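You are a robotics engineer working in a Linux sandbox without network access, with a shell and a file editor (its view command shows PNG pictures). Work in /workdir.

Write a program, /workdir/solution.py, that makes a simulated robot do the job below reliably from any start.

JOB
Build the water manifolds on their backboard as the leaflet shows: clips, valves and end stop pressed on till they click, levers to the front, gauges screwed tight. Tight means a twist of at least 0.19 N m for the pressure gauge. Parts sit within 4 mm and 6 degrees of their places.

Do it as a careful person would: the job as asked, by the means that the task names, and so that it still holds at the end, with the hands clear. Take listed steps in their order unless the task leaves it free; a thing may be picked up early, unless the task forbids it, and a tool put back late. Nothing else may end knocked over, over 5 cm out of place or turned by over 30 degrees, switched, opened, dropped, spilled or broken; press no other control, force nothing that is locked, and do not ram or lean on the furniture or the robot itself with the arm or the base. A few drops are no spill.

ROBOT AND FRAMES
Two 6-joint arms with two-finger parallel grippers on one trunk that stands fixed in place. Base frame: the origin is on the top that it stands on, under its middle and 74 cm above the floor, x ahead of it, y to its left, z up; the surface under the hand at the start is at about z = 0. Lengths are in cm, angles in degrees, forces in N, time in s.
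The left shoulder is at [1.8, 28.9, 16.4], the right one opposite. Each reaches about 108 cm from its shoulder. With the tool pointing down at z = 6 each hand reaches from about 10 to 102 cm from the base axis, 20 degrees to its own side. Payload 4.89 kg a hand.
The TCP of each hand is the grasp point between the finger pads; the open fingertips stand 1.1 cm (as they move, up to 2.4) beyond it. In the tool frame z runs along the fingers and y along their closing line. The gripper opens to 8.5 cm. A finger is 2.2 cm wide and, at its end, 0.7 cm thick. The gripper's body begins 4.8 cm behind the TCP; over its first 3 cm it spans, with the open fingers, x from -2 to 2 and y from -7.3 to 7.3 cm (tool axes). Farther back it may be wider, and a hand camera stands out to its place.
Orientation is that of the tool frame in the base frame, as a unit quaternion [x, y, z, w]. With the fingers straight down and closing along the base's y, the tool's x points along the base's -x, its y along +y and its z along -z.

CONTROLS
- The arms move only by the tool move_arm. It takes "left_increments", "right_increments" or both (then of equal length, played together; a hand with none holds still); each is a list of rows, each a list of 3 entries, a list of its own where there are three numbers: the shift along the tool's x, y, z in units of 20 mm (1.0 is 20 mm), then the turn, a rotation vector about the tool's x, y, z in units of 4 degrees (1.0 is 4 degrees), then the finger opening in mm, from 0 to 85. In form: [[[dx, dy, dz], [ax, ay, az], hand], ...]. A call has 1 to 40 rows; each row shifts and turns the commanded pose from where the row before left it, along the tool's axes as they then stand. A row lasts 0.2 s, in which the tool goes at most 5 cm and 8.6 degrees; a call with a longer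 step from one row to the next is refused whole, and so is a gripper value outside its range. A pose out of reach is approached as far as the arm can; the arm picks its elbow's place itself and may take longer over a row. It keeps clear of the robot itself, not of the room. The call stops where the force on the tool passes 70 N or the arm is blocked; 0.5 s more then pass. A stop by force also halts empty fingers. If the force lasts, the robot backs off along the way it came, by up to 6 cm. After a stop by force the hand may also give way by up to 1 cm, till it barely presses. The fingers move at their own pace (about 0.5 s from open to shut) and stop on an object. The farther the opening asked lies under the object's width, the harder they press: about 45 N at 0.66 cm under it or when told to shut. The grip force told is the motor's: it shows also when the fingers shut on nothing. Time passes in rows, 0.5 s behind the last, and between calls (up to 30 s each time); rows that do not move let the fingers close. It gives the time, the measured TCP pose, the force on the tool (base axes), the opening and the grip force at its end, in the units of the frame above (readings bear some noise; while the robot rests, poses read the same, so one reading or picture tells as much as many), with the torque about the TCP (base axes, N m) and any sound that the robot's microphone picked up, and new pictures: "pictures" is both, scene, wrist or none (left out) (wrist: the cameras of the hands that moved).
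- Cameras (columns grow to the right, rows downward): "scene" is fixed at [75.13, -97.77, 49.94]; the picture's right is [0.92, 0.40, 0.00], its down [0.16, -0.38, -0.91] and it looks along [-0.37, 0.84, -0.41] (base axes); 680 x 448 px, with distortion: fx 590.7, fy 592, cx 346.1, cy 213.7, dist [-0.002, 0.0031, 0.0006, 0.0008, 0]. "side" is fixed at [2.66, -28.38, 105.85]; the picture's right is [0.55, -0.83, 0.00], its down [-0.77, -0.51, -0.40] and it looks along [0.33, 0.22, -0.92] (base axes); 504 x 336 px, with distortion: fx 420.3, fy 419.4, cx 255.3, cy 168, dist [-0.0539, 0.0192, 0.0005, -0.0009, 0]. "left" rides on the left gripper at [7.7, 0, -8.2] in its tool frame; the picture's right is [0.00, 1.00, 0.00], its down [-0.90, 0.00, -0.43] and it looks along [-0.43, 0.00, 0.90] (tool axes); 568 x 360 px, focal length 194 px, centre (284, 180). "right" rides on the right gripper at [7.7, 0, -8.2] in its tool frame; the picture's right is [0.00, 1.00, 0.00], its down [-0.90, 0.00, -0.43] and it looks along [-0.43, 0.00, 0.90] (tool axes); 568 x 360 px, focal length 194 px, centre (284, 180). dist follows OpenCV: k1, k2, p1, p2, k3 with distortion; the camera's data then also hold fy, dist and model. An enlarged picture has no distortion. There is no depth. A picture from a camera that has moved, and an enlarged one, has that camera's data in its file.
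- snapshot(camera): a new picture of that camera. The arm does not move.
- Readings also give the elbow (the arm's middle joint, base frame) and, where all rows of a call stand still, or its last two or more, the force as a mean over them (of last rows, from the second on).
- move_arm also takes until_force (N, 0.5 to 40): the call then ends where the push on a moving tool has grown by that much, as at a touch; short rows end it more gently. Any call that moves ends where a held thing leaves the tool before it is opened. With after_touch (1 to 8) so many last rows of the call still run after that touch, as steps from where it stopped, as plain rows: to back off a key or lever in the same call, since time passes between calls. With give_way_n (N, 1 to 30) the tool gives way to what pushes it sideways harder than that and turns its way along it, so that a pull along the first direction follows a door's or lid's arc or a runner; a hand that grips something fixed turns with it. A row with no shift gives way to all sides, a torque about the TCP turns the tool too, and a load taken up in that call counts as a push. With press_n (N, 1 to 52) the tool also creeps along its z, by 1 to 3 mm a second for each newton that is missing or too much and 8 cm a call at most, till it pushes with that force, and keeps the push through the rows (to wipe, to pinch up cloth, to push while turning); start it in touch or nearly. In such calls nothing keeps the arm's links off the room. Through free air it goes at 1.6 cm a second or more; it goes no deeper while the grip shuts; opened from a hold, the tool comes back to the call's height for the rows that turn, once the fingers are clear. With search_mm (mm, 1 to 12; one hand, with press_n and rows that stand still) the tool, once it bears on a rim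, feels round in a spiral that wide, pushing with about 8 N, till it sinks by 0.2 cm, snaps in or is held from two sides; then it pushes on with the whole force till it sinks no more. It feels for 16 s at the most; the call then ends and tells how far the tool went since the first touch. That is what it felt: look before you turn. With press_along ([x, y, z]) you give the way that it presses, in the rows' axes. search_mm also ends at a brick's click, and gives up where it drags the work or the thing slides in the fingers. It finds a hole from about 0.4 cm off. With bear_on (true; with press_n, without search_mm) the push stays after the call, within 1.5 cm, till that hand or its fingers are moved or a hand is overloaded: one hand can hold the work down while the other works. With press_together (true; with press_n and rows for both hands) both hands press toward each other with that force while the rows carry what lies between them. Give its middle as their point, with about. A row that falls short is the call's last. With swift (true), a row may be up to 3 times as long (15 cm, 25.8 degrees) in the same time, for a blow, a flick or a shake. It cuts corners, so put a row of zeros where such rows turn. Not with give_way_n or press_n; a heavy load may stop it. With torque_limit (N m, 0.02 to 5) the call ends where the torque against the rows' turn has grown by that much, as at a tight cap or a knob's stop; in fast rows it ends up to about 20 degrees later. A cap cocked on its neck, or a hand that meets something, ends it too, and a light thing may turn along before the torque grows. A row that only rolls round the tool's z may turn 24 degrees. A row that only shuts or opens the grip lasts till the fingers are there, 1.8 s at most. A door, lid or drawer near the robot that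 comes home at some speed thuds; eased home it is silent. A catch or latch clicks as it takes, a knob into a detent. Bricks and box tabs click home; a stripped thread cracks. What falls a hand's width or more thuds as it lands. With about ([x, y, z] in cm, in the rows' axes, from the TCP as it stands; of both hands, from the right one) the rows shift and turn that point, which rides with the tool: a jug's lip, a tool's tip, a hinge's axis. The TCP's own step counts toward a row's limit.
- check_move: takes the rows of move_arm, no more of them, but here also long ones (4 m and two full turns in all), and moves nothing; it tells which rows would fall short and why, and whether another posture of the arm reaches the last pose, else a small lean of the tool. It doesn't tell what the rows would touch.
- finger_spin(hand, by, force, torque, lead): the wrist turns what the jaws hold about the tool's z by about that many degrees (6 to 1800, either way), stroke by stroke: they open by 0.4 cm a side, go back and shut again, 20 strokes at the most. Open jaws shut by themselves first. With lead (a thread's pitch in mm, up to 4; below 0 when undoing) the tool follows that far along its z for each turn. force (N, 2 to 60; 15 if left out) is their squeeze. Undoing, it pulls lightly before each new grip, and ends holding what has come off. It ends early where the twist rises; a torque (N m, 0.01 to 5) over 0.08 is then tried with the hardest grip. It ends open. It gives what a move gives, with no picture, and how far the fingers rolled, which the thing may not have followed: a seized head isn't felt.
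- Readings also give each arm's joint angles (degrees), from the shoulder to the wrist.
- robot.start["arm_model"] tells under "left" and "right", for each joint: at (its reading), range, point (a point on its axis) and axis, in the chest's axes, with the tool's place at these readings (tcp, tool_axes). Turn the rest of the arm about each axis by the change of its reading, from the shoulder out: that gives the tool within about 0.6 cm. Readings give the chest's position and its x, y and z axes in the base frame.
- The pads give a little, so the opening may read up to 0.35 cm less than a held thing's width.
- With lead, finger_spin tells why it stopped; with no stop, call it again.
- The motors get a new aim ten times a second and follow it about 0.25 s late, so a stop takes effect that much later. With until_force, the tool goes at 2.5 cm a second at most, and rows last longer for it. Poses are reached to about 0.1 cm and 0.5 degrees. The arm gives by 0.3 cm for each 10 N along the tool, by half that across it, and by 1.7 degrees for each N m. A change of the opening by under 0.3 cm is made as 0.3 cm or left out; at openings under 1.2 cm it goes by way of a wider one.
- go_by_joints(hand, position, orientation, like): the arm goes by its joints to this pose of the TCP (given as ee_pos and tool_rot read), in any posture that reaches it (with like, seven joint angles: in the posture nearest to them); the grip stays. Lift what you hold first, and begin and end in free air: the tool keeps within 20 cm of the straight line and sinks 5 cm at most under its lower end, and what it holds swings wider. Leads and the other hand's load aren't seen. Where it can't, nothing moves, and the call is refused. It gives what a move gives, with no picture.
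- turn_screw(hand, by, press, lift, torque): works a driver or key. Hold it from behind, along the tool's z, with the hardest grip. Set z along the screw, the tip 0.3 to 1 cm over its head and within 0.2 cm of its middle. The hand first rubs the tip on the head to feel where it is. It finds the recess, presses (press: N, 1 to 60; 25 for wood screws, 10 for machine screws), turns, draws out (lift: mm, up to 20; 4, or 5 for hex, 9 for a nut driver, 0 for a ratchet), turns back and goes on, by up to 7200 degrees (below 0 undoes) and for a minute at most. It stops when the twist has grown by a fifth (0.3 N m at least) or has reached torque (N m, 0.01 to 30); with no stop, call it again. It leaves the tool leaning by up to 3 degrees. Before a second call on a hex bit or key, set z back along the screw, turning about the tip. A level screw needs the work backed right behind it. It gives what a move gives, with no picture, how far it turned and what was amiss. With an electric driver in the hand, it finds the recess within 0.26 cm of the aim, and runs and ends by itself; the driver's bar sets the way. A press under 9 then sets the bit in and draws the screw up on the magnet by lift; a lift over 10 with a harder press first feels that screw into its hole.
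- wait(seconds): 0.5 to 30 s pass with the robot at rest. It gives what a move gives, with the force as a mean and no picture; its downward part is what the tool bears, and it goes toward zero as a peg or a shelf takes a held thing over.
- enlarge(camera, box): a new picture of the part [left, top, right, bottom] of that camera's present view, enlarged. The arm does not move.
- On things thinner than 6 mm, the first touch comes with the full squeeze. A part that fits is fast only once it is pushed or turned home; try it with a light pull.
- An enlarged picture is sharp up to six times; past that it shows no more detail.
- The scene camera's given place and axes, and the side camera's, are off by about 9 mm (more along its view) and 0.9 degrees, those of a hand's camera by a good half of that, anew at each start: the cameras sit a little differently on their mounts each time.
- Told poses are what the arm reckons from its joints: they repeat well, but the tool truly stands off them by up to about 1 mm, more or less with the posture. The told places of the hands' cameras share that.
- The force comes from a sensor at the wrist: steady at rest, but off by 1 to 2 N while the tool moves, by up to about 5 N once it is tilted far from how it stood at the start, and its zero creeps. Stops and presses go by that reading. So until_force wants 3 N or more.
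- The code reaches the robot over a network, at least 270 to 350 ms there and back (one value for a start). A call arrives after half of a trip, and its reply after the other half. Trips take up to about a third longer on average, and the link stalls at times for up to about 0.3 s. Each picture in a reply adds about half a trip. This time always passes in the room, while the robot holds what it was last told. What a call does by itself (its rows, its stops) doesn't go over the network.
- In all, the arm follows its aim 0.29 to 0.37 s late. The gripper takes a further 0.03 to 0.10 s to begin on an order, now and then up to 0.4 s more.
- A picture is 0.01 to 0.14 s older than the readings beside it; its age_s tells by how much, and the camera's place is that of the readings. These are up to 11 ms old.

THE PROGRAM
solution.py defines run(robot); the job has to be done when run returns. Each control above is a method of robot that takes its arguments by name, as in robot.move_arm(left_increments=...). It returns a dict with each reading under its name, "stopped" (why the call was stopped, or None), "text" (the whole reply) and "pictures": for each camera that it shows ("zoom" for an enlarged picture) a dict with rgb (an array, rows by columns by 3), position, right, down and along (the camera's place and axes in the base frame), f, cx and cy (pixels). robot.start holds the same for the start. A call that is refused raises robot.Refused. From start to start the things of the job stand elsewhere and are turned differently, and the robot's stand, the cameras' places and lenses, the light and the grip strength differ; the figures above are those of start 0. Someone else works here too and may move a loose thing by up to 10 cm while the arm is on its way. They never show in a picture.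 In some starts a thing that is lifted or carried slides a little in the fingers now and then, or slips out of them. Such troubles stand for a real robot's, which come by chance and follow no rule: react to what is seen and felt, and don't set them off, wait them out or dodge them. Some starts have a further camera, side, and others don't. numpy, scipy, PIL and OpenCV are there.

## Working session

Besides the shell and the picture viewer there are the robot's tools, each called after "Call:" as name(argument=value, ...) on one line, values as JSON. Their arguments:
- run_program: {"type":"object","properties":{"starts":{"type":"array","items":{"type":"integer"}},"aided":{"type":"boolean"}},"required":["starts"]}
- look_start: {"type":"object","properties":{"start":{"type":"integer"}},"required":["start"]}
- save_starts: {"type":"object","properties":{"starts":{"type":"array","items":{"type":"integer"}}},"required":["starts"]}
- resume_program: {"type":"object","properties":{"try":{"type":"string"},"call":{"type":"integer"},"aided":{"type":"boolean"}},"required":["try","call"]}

Start 0 reads:
time_s: 0.0
left_ee_pos: [44.89, 15.34, 33.3]
left_tool_rot: [0.0, 1.0, 0.0, 0.0]
left_contact_force: [0.0, 0.0, 0.0]
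left_moment: [0.0, 0.0, 0.0]
left_gripper_width: 8.53
left_grip_force: 0.0
left_joint angles: [17.9, -5.4, 0.0, 97.1, 91.8, 90.0, 17.9]
left_elbow: [2.01, 42.61, 58.7]
right_ee_pos: [50.43, -24.57, 36.13]
right_tool_rot: [0.0, 1.0, 0.0, 0.0]
right_contact_force: [0.0, 0.0, 0.0]
right_moment: [0.0, 0.0, 0.0]
right_gripper_width: 8.53
right_grip_force: 0.1
right_joint angles: [5.1, -4.5, 0.0, 92.2, 87.7, 90.0, 5.1]
right_elbow: [2.6, -41.59, 58.79]
chest position: [-0.0, 0.01, 16.39]
chest axes: [[1.0, 0.0, 0.0], [0.0, 1.0, 0.0], [0.0, 0.0, 1.0]]
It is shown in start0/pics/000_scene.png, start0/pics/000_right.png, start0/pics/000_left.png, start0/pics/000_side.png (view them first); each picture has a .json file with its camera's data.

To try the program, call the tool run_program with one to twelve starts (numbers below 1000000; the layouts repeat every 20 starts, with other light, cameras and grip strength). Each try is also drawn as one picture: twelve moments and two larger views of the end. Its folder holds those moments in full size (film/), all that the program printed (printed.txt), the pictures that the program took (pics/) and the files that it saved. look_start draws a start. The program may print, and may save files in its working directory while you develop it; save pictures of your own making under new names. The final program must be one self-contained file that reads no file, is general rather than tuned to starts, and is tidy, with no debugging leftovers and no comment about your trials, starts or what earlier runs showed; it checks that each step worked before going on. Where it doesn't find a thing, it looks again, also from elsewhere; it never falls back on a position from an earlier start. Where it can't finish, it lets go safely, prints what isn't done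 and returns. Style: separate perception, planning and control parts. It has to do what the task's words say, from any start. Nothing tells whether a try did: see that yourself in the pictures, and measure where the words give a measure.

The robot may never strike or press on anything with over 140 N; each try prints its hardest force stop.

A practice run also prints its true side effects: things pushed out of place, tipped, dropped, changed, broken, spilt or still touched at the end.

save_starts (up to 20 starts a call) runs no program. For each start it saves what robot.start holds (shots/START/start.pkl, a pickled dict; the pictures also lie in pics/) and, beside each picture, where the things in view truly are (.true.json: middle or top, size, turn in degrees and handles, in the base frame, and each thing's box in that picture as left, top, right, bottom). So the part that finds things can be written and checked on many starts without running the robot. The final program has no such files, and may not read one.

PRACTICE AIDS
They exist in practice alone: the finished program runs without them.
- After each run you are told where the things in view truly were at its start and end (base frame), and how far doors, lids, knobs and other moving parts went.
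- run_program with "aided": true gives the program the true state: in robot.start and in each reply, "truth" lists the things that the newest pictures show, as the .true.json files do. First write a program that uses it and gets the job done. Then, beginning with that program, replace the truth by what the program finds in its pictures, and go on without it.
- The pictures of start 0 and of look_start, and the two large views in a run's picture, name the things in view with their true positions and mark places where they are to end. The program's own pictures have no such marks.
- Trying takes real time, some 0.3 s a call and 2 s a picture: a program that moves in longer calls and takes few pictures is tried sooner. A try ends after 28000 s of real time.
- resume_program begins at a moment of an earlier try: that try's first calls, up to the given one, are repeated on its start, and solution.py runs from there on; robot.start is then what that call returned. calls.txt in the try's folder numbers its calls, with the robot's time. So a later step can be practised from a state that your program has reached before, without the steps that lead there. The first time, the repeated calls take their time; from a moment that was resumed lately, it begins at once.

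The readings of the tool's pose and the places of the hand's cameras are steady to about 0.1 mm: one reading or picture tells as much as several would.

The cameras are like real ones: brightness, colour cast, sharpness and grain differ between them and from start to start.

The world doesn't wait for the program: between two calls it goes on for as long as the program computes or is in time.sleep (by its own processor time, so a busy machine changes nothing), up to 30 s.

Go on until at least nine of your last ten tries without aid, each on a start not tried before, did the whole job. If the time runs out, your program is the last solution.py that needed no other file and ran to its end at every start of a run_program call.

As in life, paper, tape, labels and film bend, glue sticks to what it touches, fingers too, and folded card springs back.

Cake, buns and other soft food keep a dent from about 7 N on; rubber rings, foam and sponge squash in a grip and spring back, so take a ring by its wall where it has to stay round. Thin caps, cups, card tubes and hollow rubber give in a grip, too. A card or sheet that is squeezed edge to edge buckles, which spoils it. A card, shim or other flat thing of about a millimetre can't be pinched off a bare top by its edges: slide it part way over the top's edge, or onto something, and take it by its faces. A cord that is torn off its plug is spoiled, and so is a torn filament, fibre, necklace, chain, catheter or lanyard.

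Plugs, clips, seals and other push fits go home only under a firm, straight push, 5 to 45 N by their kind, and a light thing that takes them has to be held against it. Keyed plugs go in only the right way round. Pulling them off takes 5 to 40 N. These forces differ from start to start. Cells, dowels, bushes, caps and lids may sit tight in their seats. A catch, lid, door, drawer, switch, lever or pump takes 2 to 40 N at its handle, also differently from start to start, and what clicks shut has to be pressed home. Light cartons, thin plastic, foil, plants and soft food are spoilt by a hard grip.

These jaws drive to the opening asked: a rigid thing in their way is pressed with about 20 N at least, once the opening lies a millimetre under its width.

```bash
cd /workdir; ls -laR . | head -60; cat start0/pics/*.json; nproc; free -g; python3 -V; pip list 2>/dev/null
```

```text
.:
total 16
drwxr-xr-x  4 agent agent 4096 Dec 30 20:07 .
drwxr-xr-x 22 root  root  4096 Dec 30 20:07 ..
drwxr-xr-x  2 agent agent 4096 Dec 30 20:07 pics
drwxr-xr-x  3 agent agent 4096 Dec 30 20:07 start0

./pics:
total 8
drwxr-xr-x 2 agent agent 4096 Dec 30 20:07 .
drwxr-xr-x 4 agent agent 4096 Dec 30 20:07 ..

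./start0:
total 12
drwxr-xr-x 3 agent agent 4096 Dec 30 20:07 .
drwxr-xr-x 4 agent agent 4096 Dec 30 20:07 ..
drwxr-xr-x 2 agent agent 4096 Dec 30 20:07 pics

./start0/pics:
total 1392
drwxr-xr-x 2 agent agent   4096 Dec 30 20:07 .
drwxr-xr-x 3 agent agent   4096 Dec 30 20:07 ..
-rw-r--r-- 1 agent agent    192 Jan  1  1970 000_left.json
-rw-r--r-- 1 agent agent 323272 Jan  1  1970 000_left.png
-rw-r--r-- 1 agent agent    191 Jan  1  1970 000_right.json
-rw-r--r-- 1 agent agent 326182 Jan  1  1970 000_right.png
-rw-r--r-- 1 agent agent    272 Jan  1  1970 000_scene.json
-rw-r--r-- 1 agent agent 490259 Jan  1  1970 000_scene.png
-rw-r--r-- 1 agent agent    275 Jan  1  1970 000_side.json
-rw-r--r-- 1 agent agent 258011 Jan  1  1970 000_side.png
{"position": [37.21, 15.36, 41.4], "right": [-0.0004, 1.0, -0.001], "down": [0.9025, 0.0008, 0.4307], "along": [0.4307, -0.0007, -0.9025], "f": 194.0, "cx": 284.0, "cy": 180.0, "age_s": 0.018}{"position": [42.81, -24.58, 44.33], "right": [-0.0007, 1.0, -0.001], "down": [0.9024, 0.001, 0.431], "along": [0.431, -0.0006, -0.9024], "f": 194.0, "cx": 284.0, "cy": 180.0, "age_s": 0.035}{"position": [75.13, -97.77, 49.94], "right": [0.9156, 0.4021, 0.0], "down": [0.1647, -0.3751, -0.9122], "along": [-0.3668, 0.8352, -0.4097], "f": 590.7, "cx": 346.1, "cy": 213.7, "fy": 592.0, "dist": [-0.002, 0.0031, 0.0006, 0.0008, 0], "model": "radial", "age_s": 0.067}{"position": [2.66, -28.38, 105.85], "right": [0.5524, -0.8336, 0.0], "down": [-0.7656, -0.5073, -0.3956], "along": [0.3298, 0.2185, -0.9184], "f": 420.3, "cx": 255.3, "cy": 168.0, "fy": 419.4, "dist": [-0.0539, 0.0192, 0.0005, -0.0009, 0], "model": "radial", "age_s": 0.086}2
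               total        used        free      shared  buff/cache   available
Mem:               3           0           3           0           0           3
Swap:              0           0           0
Python 3.13.15
```

View /workdir/start0/pics/000_scene.png

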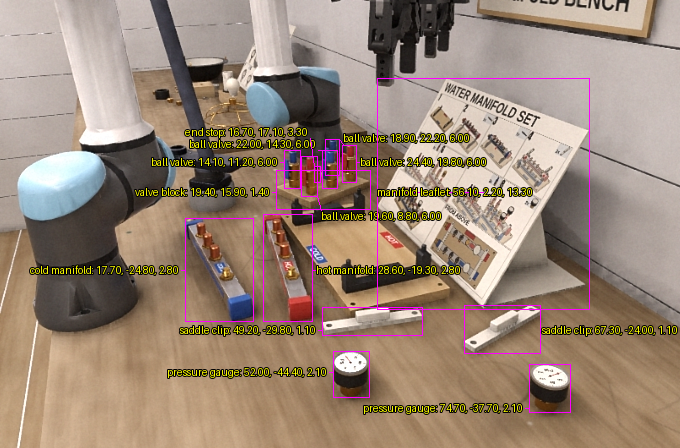

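View /workdir/start0/pics/000_right.png

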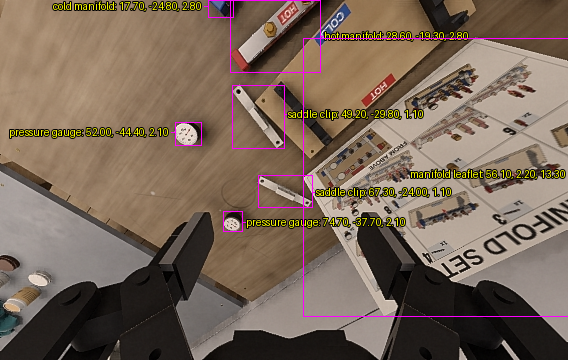

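View /workdir/start0/pics/000_left.png

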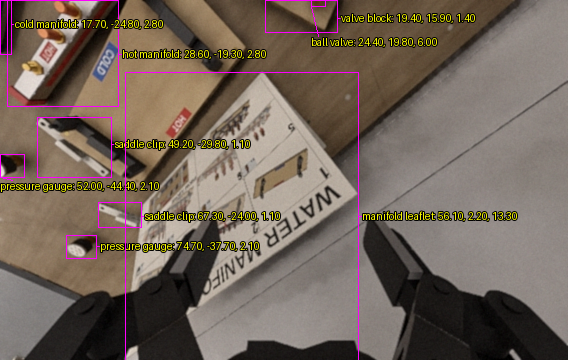

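View /workdir/start0/pics/000_side.png

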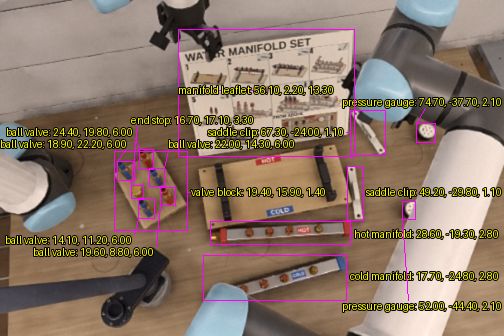

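Call:
save_starts(starts=[0,1,2,3,4,5,6,7,8,9,10,11,12,13,14,15,16,17,18,19])

```text
shots/0: start.pkl, pics/000_scene.true.json, pics/000_right.true.json, pics/000_left.true.json, pics/000_side.true.json
shots/1: start.pkl, pics/000_scene.true.json, pics/000_right.true.json, pics/000_left.true.json, pics/000_side.true.json
shots/2: start.pkl, pics/000_scene.true.json, pics/000_right.true.json, pics/000_left.true.json, pics/000_side.true.json
shots/3: start.pkl, pics/000_scene.true.json, pics/000_right.true.json, pics/000_left.true.json, pics/000_side.true.json
shots/4: start.pkl, pics/000_scene.true.json, pics/000_right.true.json, pics/000_left.true.json, pics/000_side.true.json
shots/5: start.pkl, pics/000_scene.true.json, pics/000_right.true.json, pics/000_left.true.json, pics/000_side.true.json
shots/6: start.pkl, pics/000_scene.true.json, pics/000_right.true.json, pics/000_left.true.json, pics/000_side.true.json
shots/7: start.pkl, pics/000_scene.true.json, pics/000_right.true.json, pics/000_left.true.json, pics/000_side.true.json
shots/8: start.pkl, pics/000_scene.true.json, pics/000_right.true.json, pics/000_left.true.json, pics/000_side.true.json
shots/9: start.pkl, pics/000_scene.true.json, pics/000_right.true.json, pics/000_left.true.json, pics/000_side.true.json
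shots/10: start.pkl, pics/000_scene.true.json, pics/000_right.true.json, pics/000_left.true.json, pics/000_side.true.json
shots/11: start.pkl, pics/000_scene.true.json, pics/000_right.true.json, pics/000_left.true.json, pics/000_side.true.json
shots/12: start.pkl, pics/000_scene.true.json, pics/000_right.true.json, pics/000_left.true.json, pics/000_side.true.json
shots/13: start.pkl, pics/000_scene.true.json, pics/000_right.true.json, pics/000_left.true.json, pics/000_side.true.json
shots/14: start.pkl, pics/000_scene.true.json, pics/000_right.true.json, pics/000_left.true.json, pics/000_side.true.json
shots/15: start.pkl, pics/000_scene.true.json, pics/000_right.true.json, pics/000_left.true.json, pics/000_side.true.json
shots/16: start.pkl, pics/000_scene.true.json, pics/000_right.true.json, pics/000_left.true.json, pics/000_side.true.json
shots/17: start.pkl, pics/000_scene.true.json, pics/000_right.true.json, pics/000_left.true.json, pics/000_side.true.json
shots/18: start.pkl, pics/000_scene.true.json, pics/000_right.true.json, pics/000_left.true.json, pics/000_side.true.json
shots/19: start.pkl, pics/000_scene.true.json, pics/000_right.true.json, pics/000_left.true.json, pics/000_side.true.json
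```

```bash
cd /workdir; ls -R shots | head -40; cat shots/0/pics/*scene.true.json; python3 -c "
import pickle
d=pickle.load(open('shots/0/start.pkl','rb'))
for k,v in d.items():
    if k=='pictures':
        for c,p in v.items(): print(c,{a:(b if a!='rgb' else b.shape) for a,b in p.items()})
    else: print(k,':',v)
"; python3 -c "import cv2,scipy,numpy,PIL;print(cv2.__version__,scipy.__version__,numpy.__version__,PIL.__version__)"; python3 -c "import matplotlib"; python3 -c "import torch"; python3 -c "import sklearn"; which gcc g++ cc
```

```text
shots:
0
1
10
11
12
13
14
15
16
17
18
19
2
3
4
5
6
7
8
9

shots/0:
pics
start.pkl

shots/0/pics:
000_left.json
000_left.png
000_left.true.json
000_right.json
000_right.png
000_right.true.json
000_scene.json
000_scene.png
000_scene.true.json
000_side.json
000_side.png
000_side.true.json

{"time_s": 0.0, "things": [{"name": "hot manifold", "centre": [28.6, -19.3, 2.8], "size": [35.0, 3.4, 5.5], "yaw": -53.0, "tilt": 0, "foot_top_z": [0.0, 5.5], "box": [263, 214, 312, 321]}, {"name": "cold manifold", "centre": [17.7, -24.8, 2.8], "size": [35.0, 3.4, 5.5], "yaw": -41.0, "tilt": 0, "foot_top_z": [0.0, 5.5], "box": [185, 218, 253, 321]}, {"name": "saddle clip", "centre": [49.2, -29.8, 1.1], "size": [2.0, 14.8, 2.2], "yaw": -53.0, "tilt": 0, "foot_top_z": [0.0, 2.2], "box": [322, 307, 422, 335]}, {"name": "saddle clip", "centre": [67.3, -24.0, 1.1], "size": [2.0, 14.8, 2.2], "yaw": -29.0, "tilt": 0, "foot_top_z": [0.0, 2.2], "box": [464, 305, 540, 353]}, {"name": "ball valve", "centre": [14.1, 11.2, 6.0], "size": [2.5, 3.4, 8.4], "yaw": -24.0, "tilt": 0, "foot_top_z": [1.8, 10.2], "box": [284, 150, 300, 188]}, {"name": "ball valve", "centre": [22.0, 14.3, 6.0], "size": [2.5, 3.4, 8.4], "yaw": -24.0, "tilt": 0, "foot_top_z": [1.8, 10.2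], "box": [322, 150, 337, 188]}, {"name": "ball valve", "centre": [18.9, 22.2, 6.0], "size": [2.5, 3.4, 8.4], "yaw": -24.0, "tilt": 0, "foot_top_z": [1.8, 10.2], "box": [325, 139, 339, 175]}, {"name": "ball valve", "centre": [19.6, 8.8, 6.0], "size": [2.5, 3.4, 8.4], "yaw": -24.0, "tilt": 0, "foot_top_z": [1.8, 10.2], "box": [301, 156, 317, 196]}, {"name": "ball valve", "centre": [24.4, 19.8, 6.0], "size": [2.5, 3.4, 8.4], "yaw": -24.0, "tilt": 0, "foot_top_z": [1.8, 10.2], "box": [342, 145, 356, 182]}, {"name": "end stop", "centre": [16.7, 17.1, 3.3], "size": [2.5, 2.5, 3.0], "yaw": -24.0, "tilt": 0, "foot_top_z": [1.8, 4.8], "box": [314, 166, 320, 182]}, {"name": "pressure gauge", "centre": [52.0, -44.4, 2.1], "size": [4.2, 4.2, 4.2], "yaw": -71.0, "tilt": 0, "foot_top_z": [0.0, 4.2], "box": [333, 351, 369, 397]}, {"name": "pressure gauge", "centre": [74.7, -37.7, 2.1], "size": [4.2, 4.2, 4.2], "yaw": -164.0, "tilt": 0, "foot_top_z": [0.0, 4.2], "box": [529, 364, 570, 412]}, {"name": "manifold leaflet", "centre": [56.1, 2.2, 13.3], "size": [42.0, 19.3, 26.5], "yaw": -47.0, "tilt": 0, "foot_top_z": [0.0, 26.5], "box": [377, 78, 589, 309]}, {"name": "valve block", "centre": [19.4, 15.9, 1.4], "size": [12.5, 18.0, 2.8], "yaw": -24.0, "tilt": 0, "foot_top_z": [0.0, 2.8], "box": [276, 170, 370, 209]}]}stopped : None
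text : time_s: 0.0
left_ee_pos: [44.89, 15.34, 33.3]
left_tool_rot: [0.0, 1.0, 0.0, 0.0]
left_contact_force: [0.0, 0.0, 0.0]
left_moment: [0.0, 0.0, 0.0]
left_gripper_width: 8.53
left_grip_force: 0.0
left_joint angles: [17.9, -5.4, 0.0, 97.1, 91.8, 90.0, 17.9]
left_elbow: [2.01, 42.61, 58.7]
right_ee_pos: [50.43, -24.57, 36.13]
right_tool_rot: [0.0, 1.0, 0.0, 0.0]
right_contact_force: [0.0, 0.0, 0.0]
right_moment: [0.0, 0.0, 0.0]
right_gripper_width: 8.53
right_grip_force: 0.1
right_joint angles: [5.1, -4.5, 0.0, 92.2, 87.7, 90.0, 5.1]
right_elbow: [2.6, -41.59, 58.79]
chest position: [-0.0, 0.01, 16.39]
chest axes: [[1.0, 0.0, 0.0], [0.0, 1.0, 0.0], [0.0, 0.0, 1.0]]
time_s : 0.0
left_ee_pos : [44.89, 15.34, 33.3]
left_tool_rot : [0.0, 1.0, 0.0, 0.0]
left_contact_force : [0.0, 0.0, 0.0]
left_moment : [0.0, 0.0, 0.0]
left_gripper_width : 8.53
left_grip_force : 0.0
left_joint angles : [17.9, -5.4, 0.0, 97.1, 91.8, 90.0, 17.9]
left_elbow : [2.01, 42.61, 58.7]
right_ee_pos : [50.43, -24.57, 36.13]
right_tool_rot : [0.0, 1.0, 0.0, 0.0]
right_contact_force : [0.0, 0.0, 0.0]
right_moment : [0.0, 0.0, 0.0]
right_gripper_width : 8.53
right_grip_force : 0.1
right_joint angles : [5.1, -4.5, 0.0, 92.2, 87.7, 90.0, 5.1]
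right_elbow : [2.6, -41.59, 58.79]
chest position : [-0.0, 0.01, 16.39]
chest axes : [[1.0, 0.0, 0.0], [0.0, 1.0, 0.0], [0.0, 0.0, 1.0]]
scene {'position': array([ 75.13, -97.77,  49.94]), 'right': array([0.9156, 0.4021, 0.    ]), 'down': array([ 0.1647, -0.3751, -0.9122]), 'along': array([-0.3668,  0.8352, -0.4097]), 'f': 590.7, 'cx': 346.1, 'cy': 213.7, 'fy': 592.0, 'dist': array([-0.002 ,  0.0031,  0.0006,  0.0008,  0.    ]), 'model': 'radial', 'age_s': 0.067, 'rgb': (448, 680, 3)}
right {'position': array([ 42.81, -24.58,  44.33]), 'right': array([-7.e-04,  1.e+00, -1.e-03]), 'down': array([0.9024, 0.001 , 0.431 ]), 'along': array([ 4.310e-01, -6.000e-04, -9.024e-01]), 'f': 194.0, 'cx': 284.0, 'cy': 180.0, 'age_s': 0.035, 'rgb': (360, 568, 3)}
left {'position': array([37.21, 15.36, 41.4 ]), 'right': array([-4.e-04,  1.e+00, -1.e-03]), 'down': array([9.025e-01, 8.000e-04, 4.307e-01]), 'along': array([ 4.307e-01, -7.000e-04, -9.025e-01]), 'f': 194.0, 'cx': 284.0, 'cy': 180.0, 'age_s': 0.018, 'rgb': (360, 568, 3)}
side {'position': array([  2.66, -28.38, 105.85]), 'right': array([ 0.5524, -0.8336,  0.    ]), 'down': array([-0.7656, -0.5073, -0.3956]), 'along': array([ 0.3298,  0.2185, -0.9184]), 'f': 420.3, 'cx': 255.3, 'cy': 168.0, 'fy': 419.4, 'dist': array([-0.0539,  0.0192,  0.0005, -0.0009,  0.    ]), 'model': 'radial', 'age_s': 0.086, 'rgb': (336, 504, 3)}
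arm_model : {'left': {'at': [17.92, -5.35, 0.0, 97.14, 91.77, 90.0, 17.88], 'range': [[-170.0, 170.0], [-95.0, 112.0], [0.0, 0.0], [2.0, 164.0], [-66.0, 273.0], [-170.0, 170.0], [-175.0, 175.0]], 'point': [[6.0, 42.0, 0.0], [1.75, 28.87, 0.0], [1.75, 28.87, 0.0], [2.01, 42.55, 42.32], [39.29, 30.5, 41.1], [35.38, 18.42, 41.1], [44.9, 15.34, 31.09]], 'axis': [[0.0, 0.0, -1.0], [0.3076, 0.9515, 0.0], [0.0, 0.0, 0.0], [0.3076, 0.9515, 0.0], [-0.3076, -0.9515, 0.0], [0.9515, -0.3076, -0.0002], [0.0002, 0.0, 1.0]], 'slides': [False, False, False, False, False, False, False], 'tcp': [44.89, 15.34, 16.89], 'tool_axes': [[-1.0, 0.0006, 0.0002], [0.0006, 1.0, 0.0], [-0.0002, 0.0, -1.0]]}, 'right': {'at': [5.12, -4.54, 0.0, 92.24, 87.7, 90.0, 5.12], 'range': [[-170.0, 170.0], [-95.0, 112.0], [0.0, 0.0], [2.0, 164.0], [-66.0, 273.0], [-170.0, 170.0], [-175.0, 175.0]], 'point': [[6.0, -42.0, 0.0], [4.77, -28.26, 0.0], [4.77, -28.26, 0.0], [2.59, -41.6, 42.37], [41.6, -38.11, 43.94], [40.47, -25.46, 43.94], [50.43, -24.57, 33.94]], 'axis': [[0.0, 0.0, 1.0], [-0.0893, 0.996, 0.0], [0.0, 0.0, 0.0], [-0.0893, 0.996, 0.0], [0.0893, -0.996, 0.0], [-0.996, -0.0893, 0.0], [0.0, -0.0001, -1.0]], 'slides': [False, False, False, False, False, False, False], 'tcp': [50.43, -24.57, 19.74], 'tool_axes': [[-1.0, 0.0, 0.0], [0.0, 1.0, -0.0001], [0.0, -0.0001, -1.0]]}}
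4.12.0 1.16.1 2.3.5 12.3.0Traceback (most recent call last):
  File "<string>", line 1, in <module>
    import matplotlib
ModuleNotFoundError: No module named 'matplotlib'
Traceback (most recent call last):
  File "<string>", line 1, in <module>
    import torch
ModuleNotFoundError: No module named 'torch'
Traceback (most recent call last):
  File "<string>", line 1, in <module>
    import sklearn
ModuleNotFoundError: No module named 'sklearn'
which: no gcc in (/usr/local/sbin:/usr/local/bin:/usr/sbin:/usr/bin:/sbin:/bin)
which: no g++ in (/usr/local/sbin:/usr/local/bin:/usr/sbin:/usr/bin:/sbin:/bin)
which: no cc in (/usr/local/sbin:/usr/local/bin:/usr/sbin:/usr/bin:/sbin:/bin)
```

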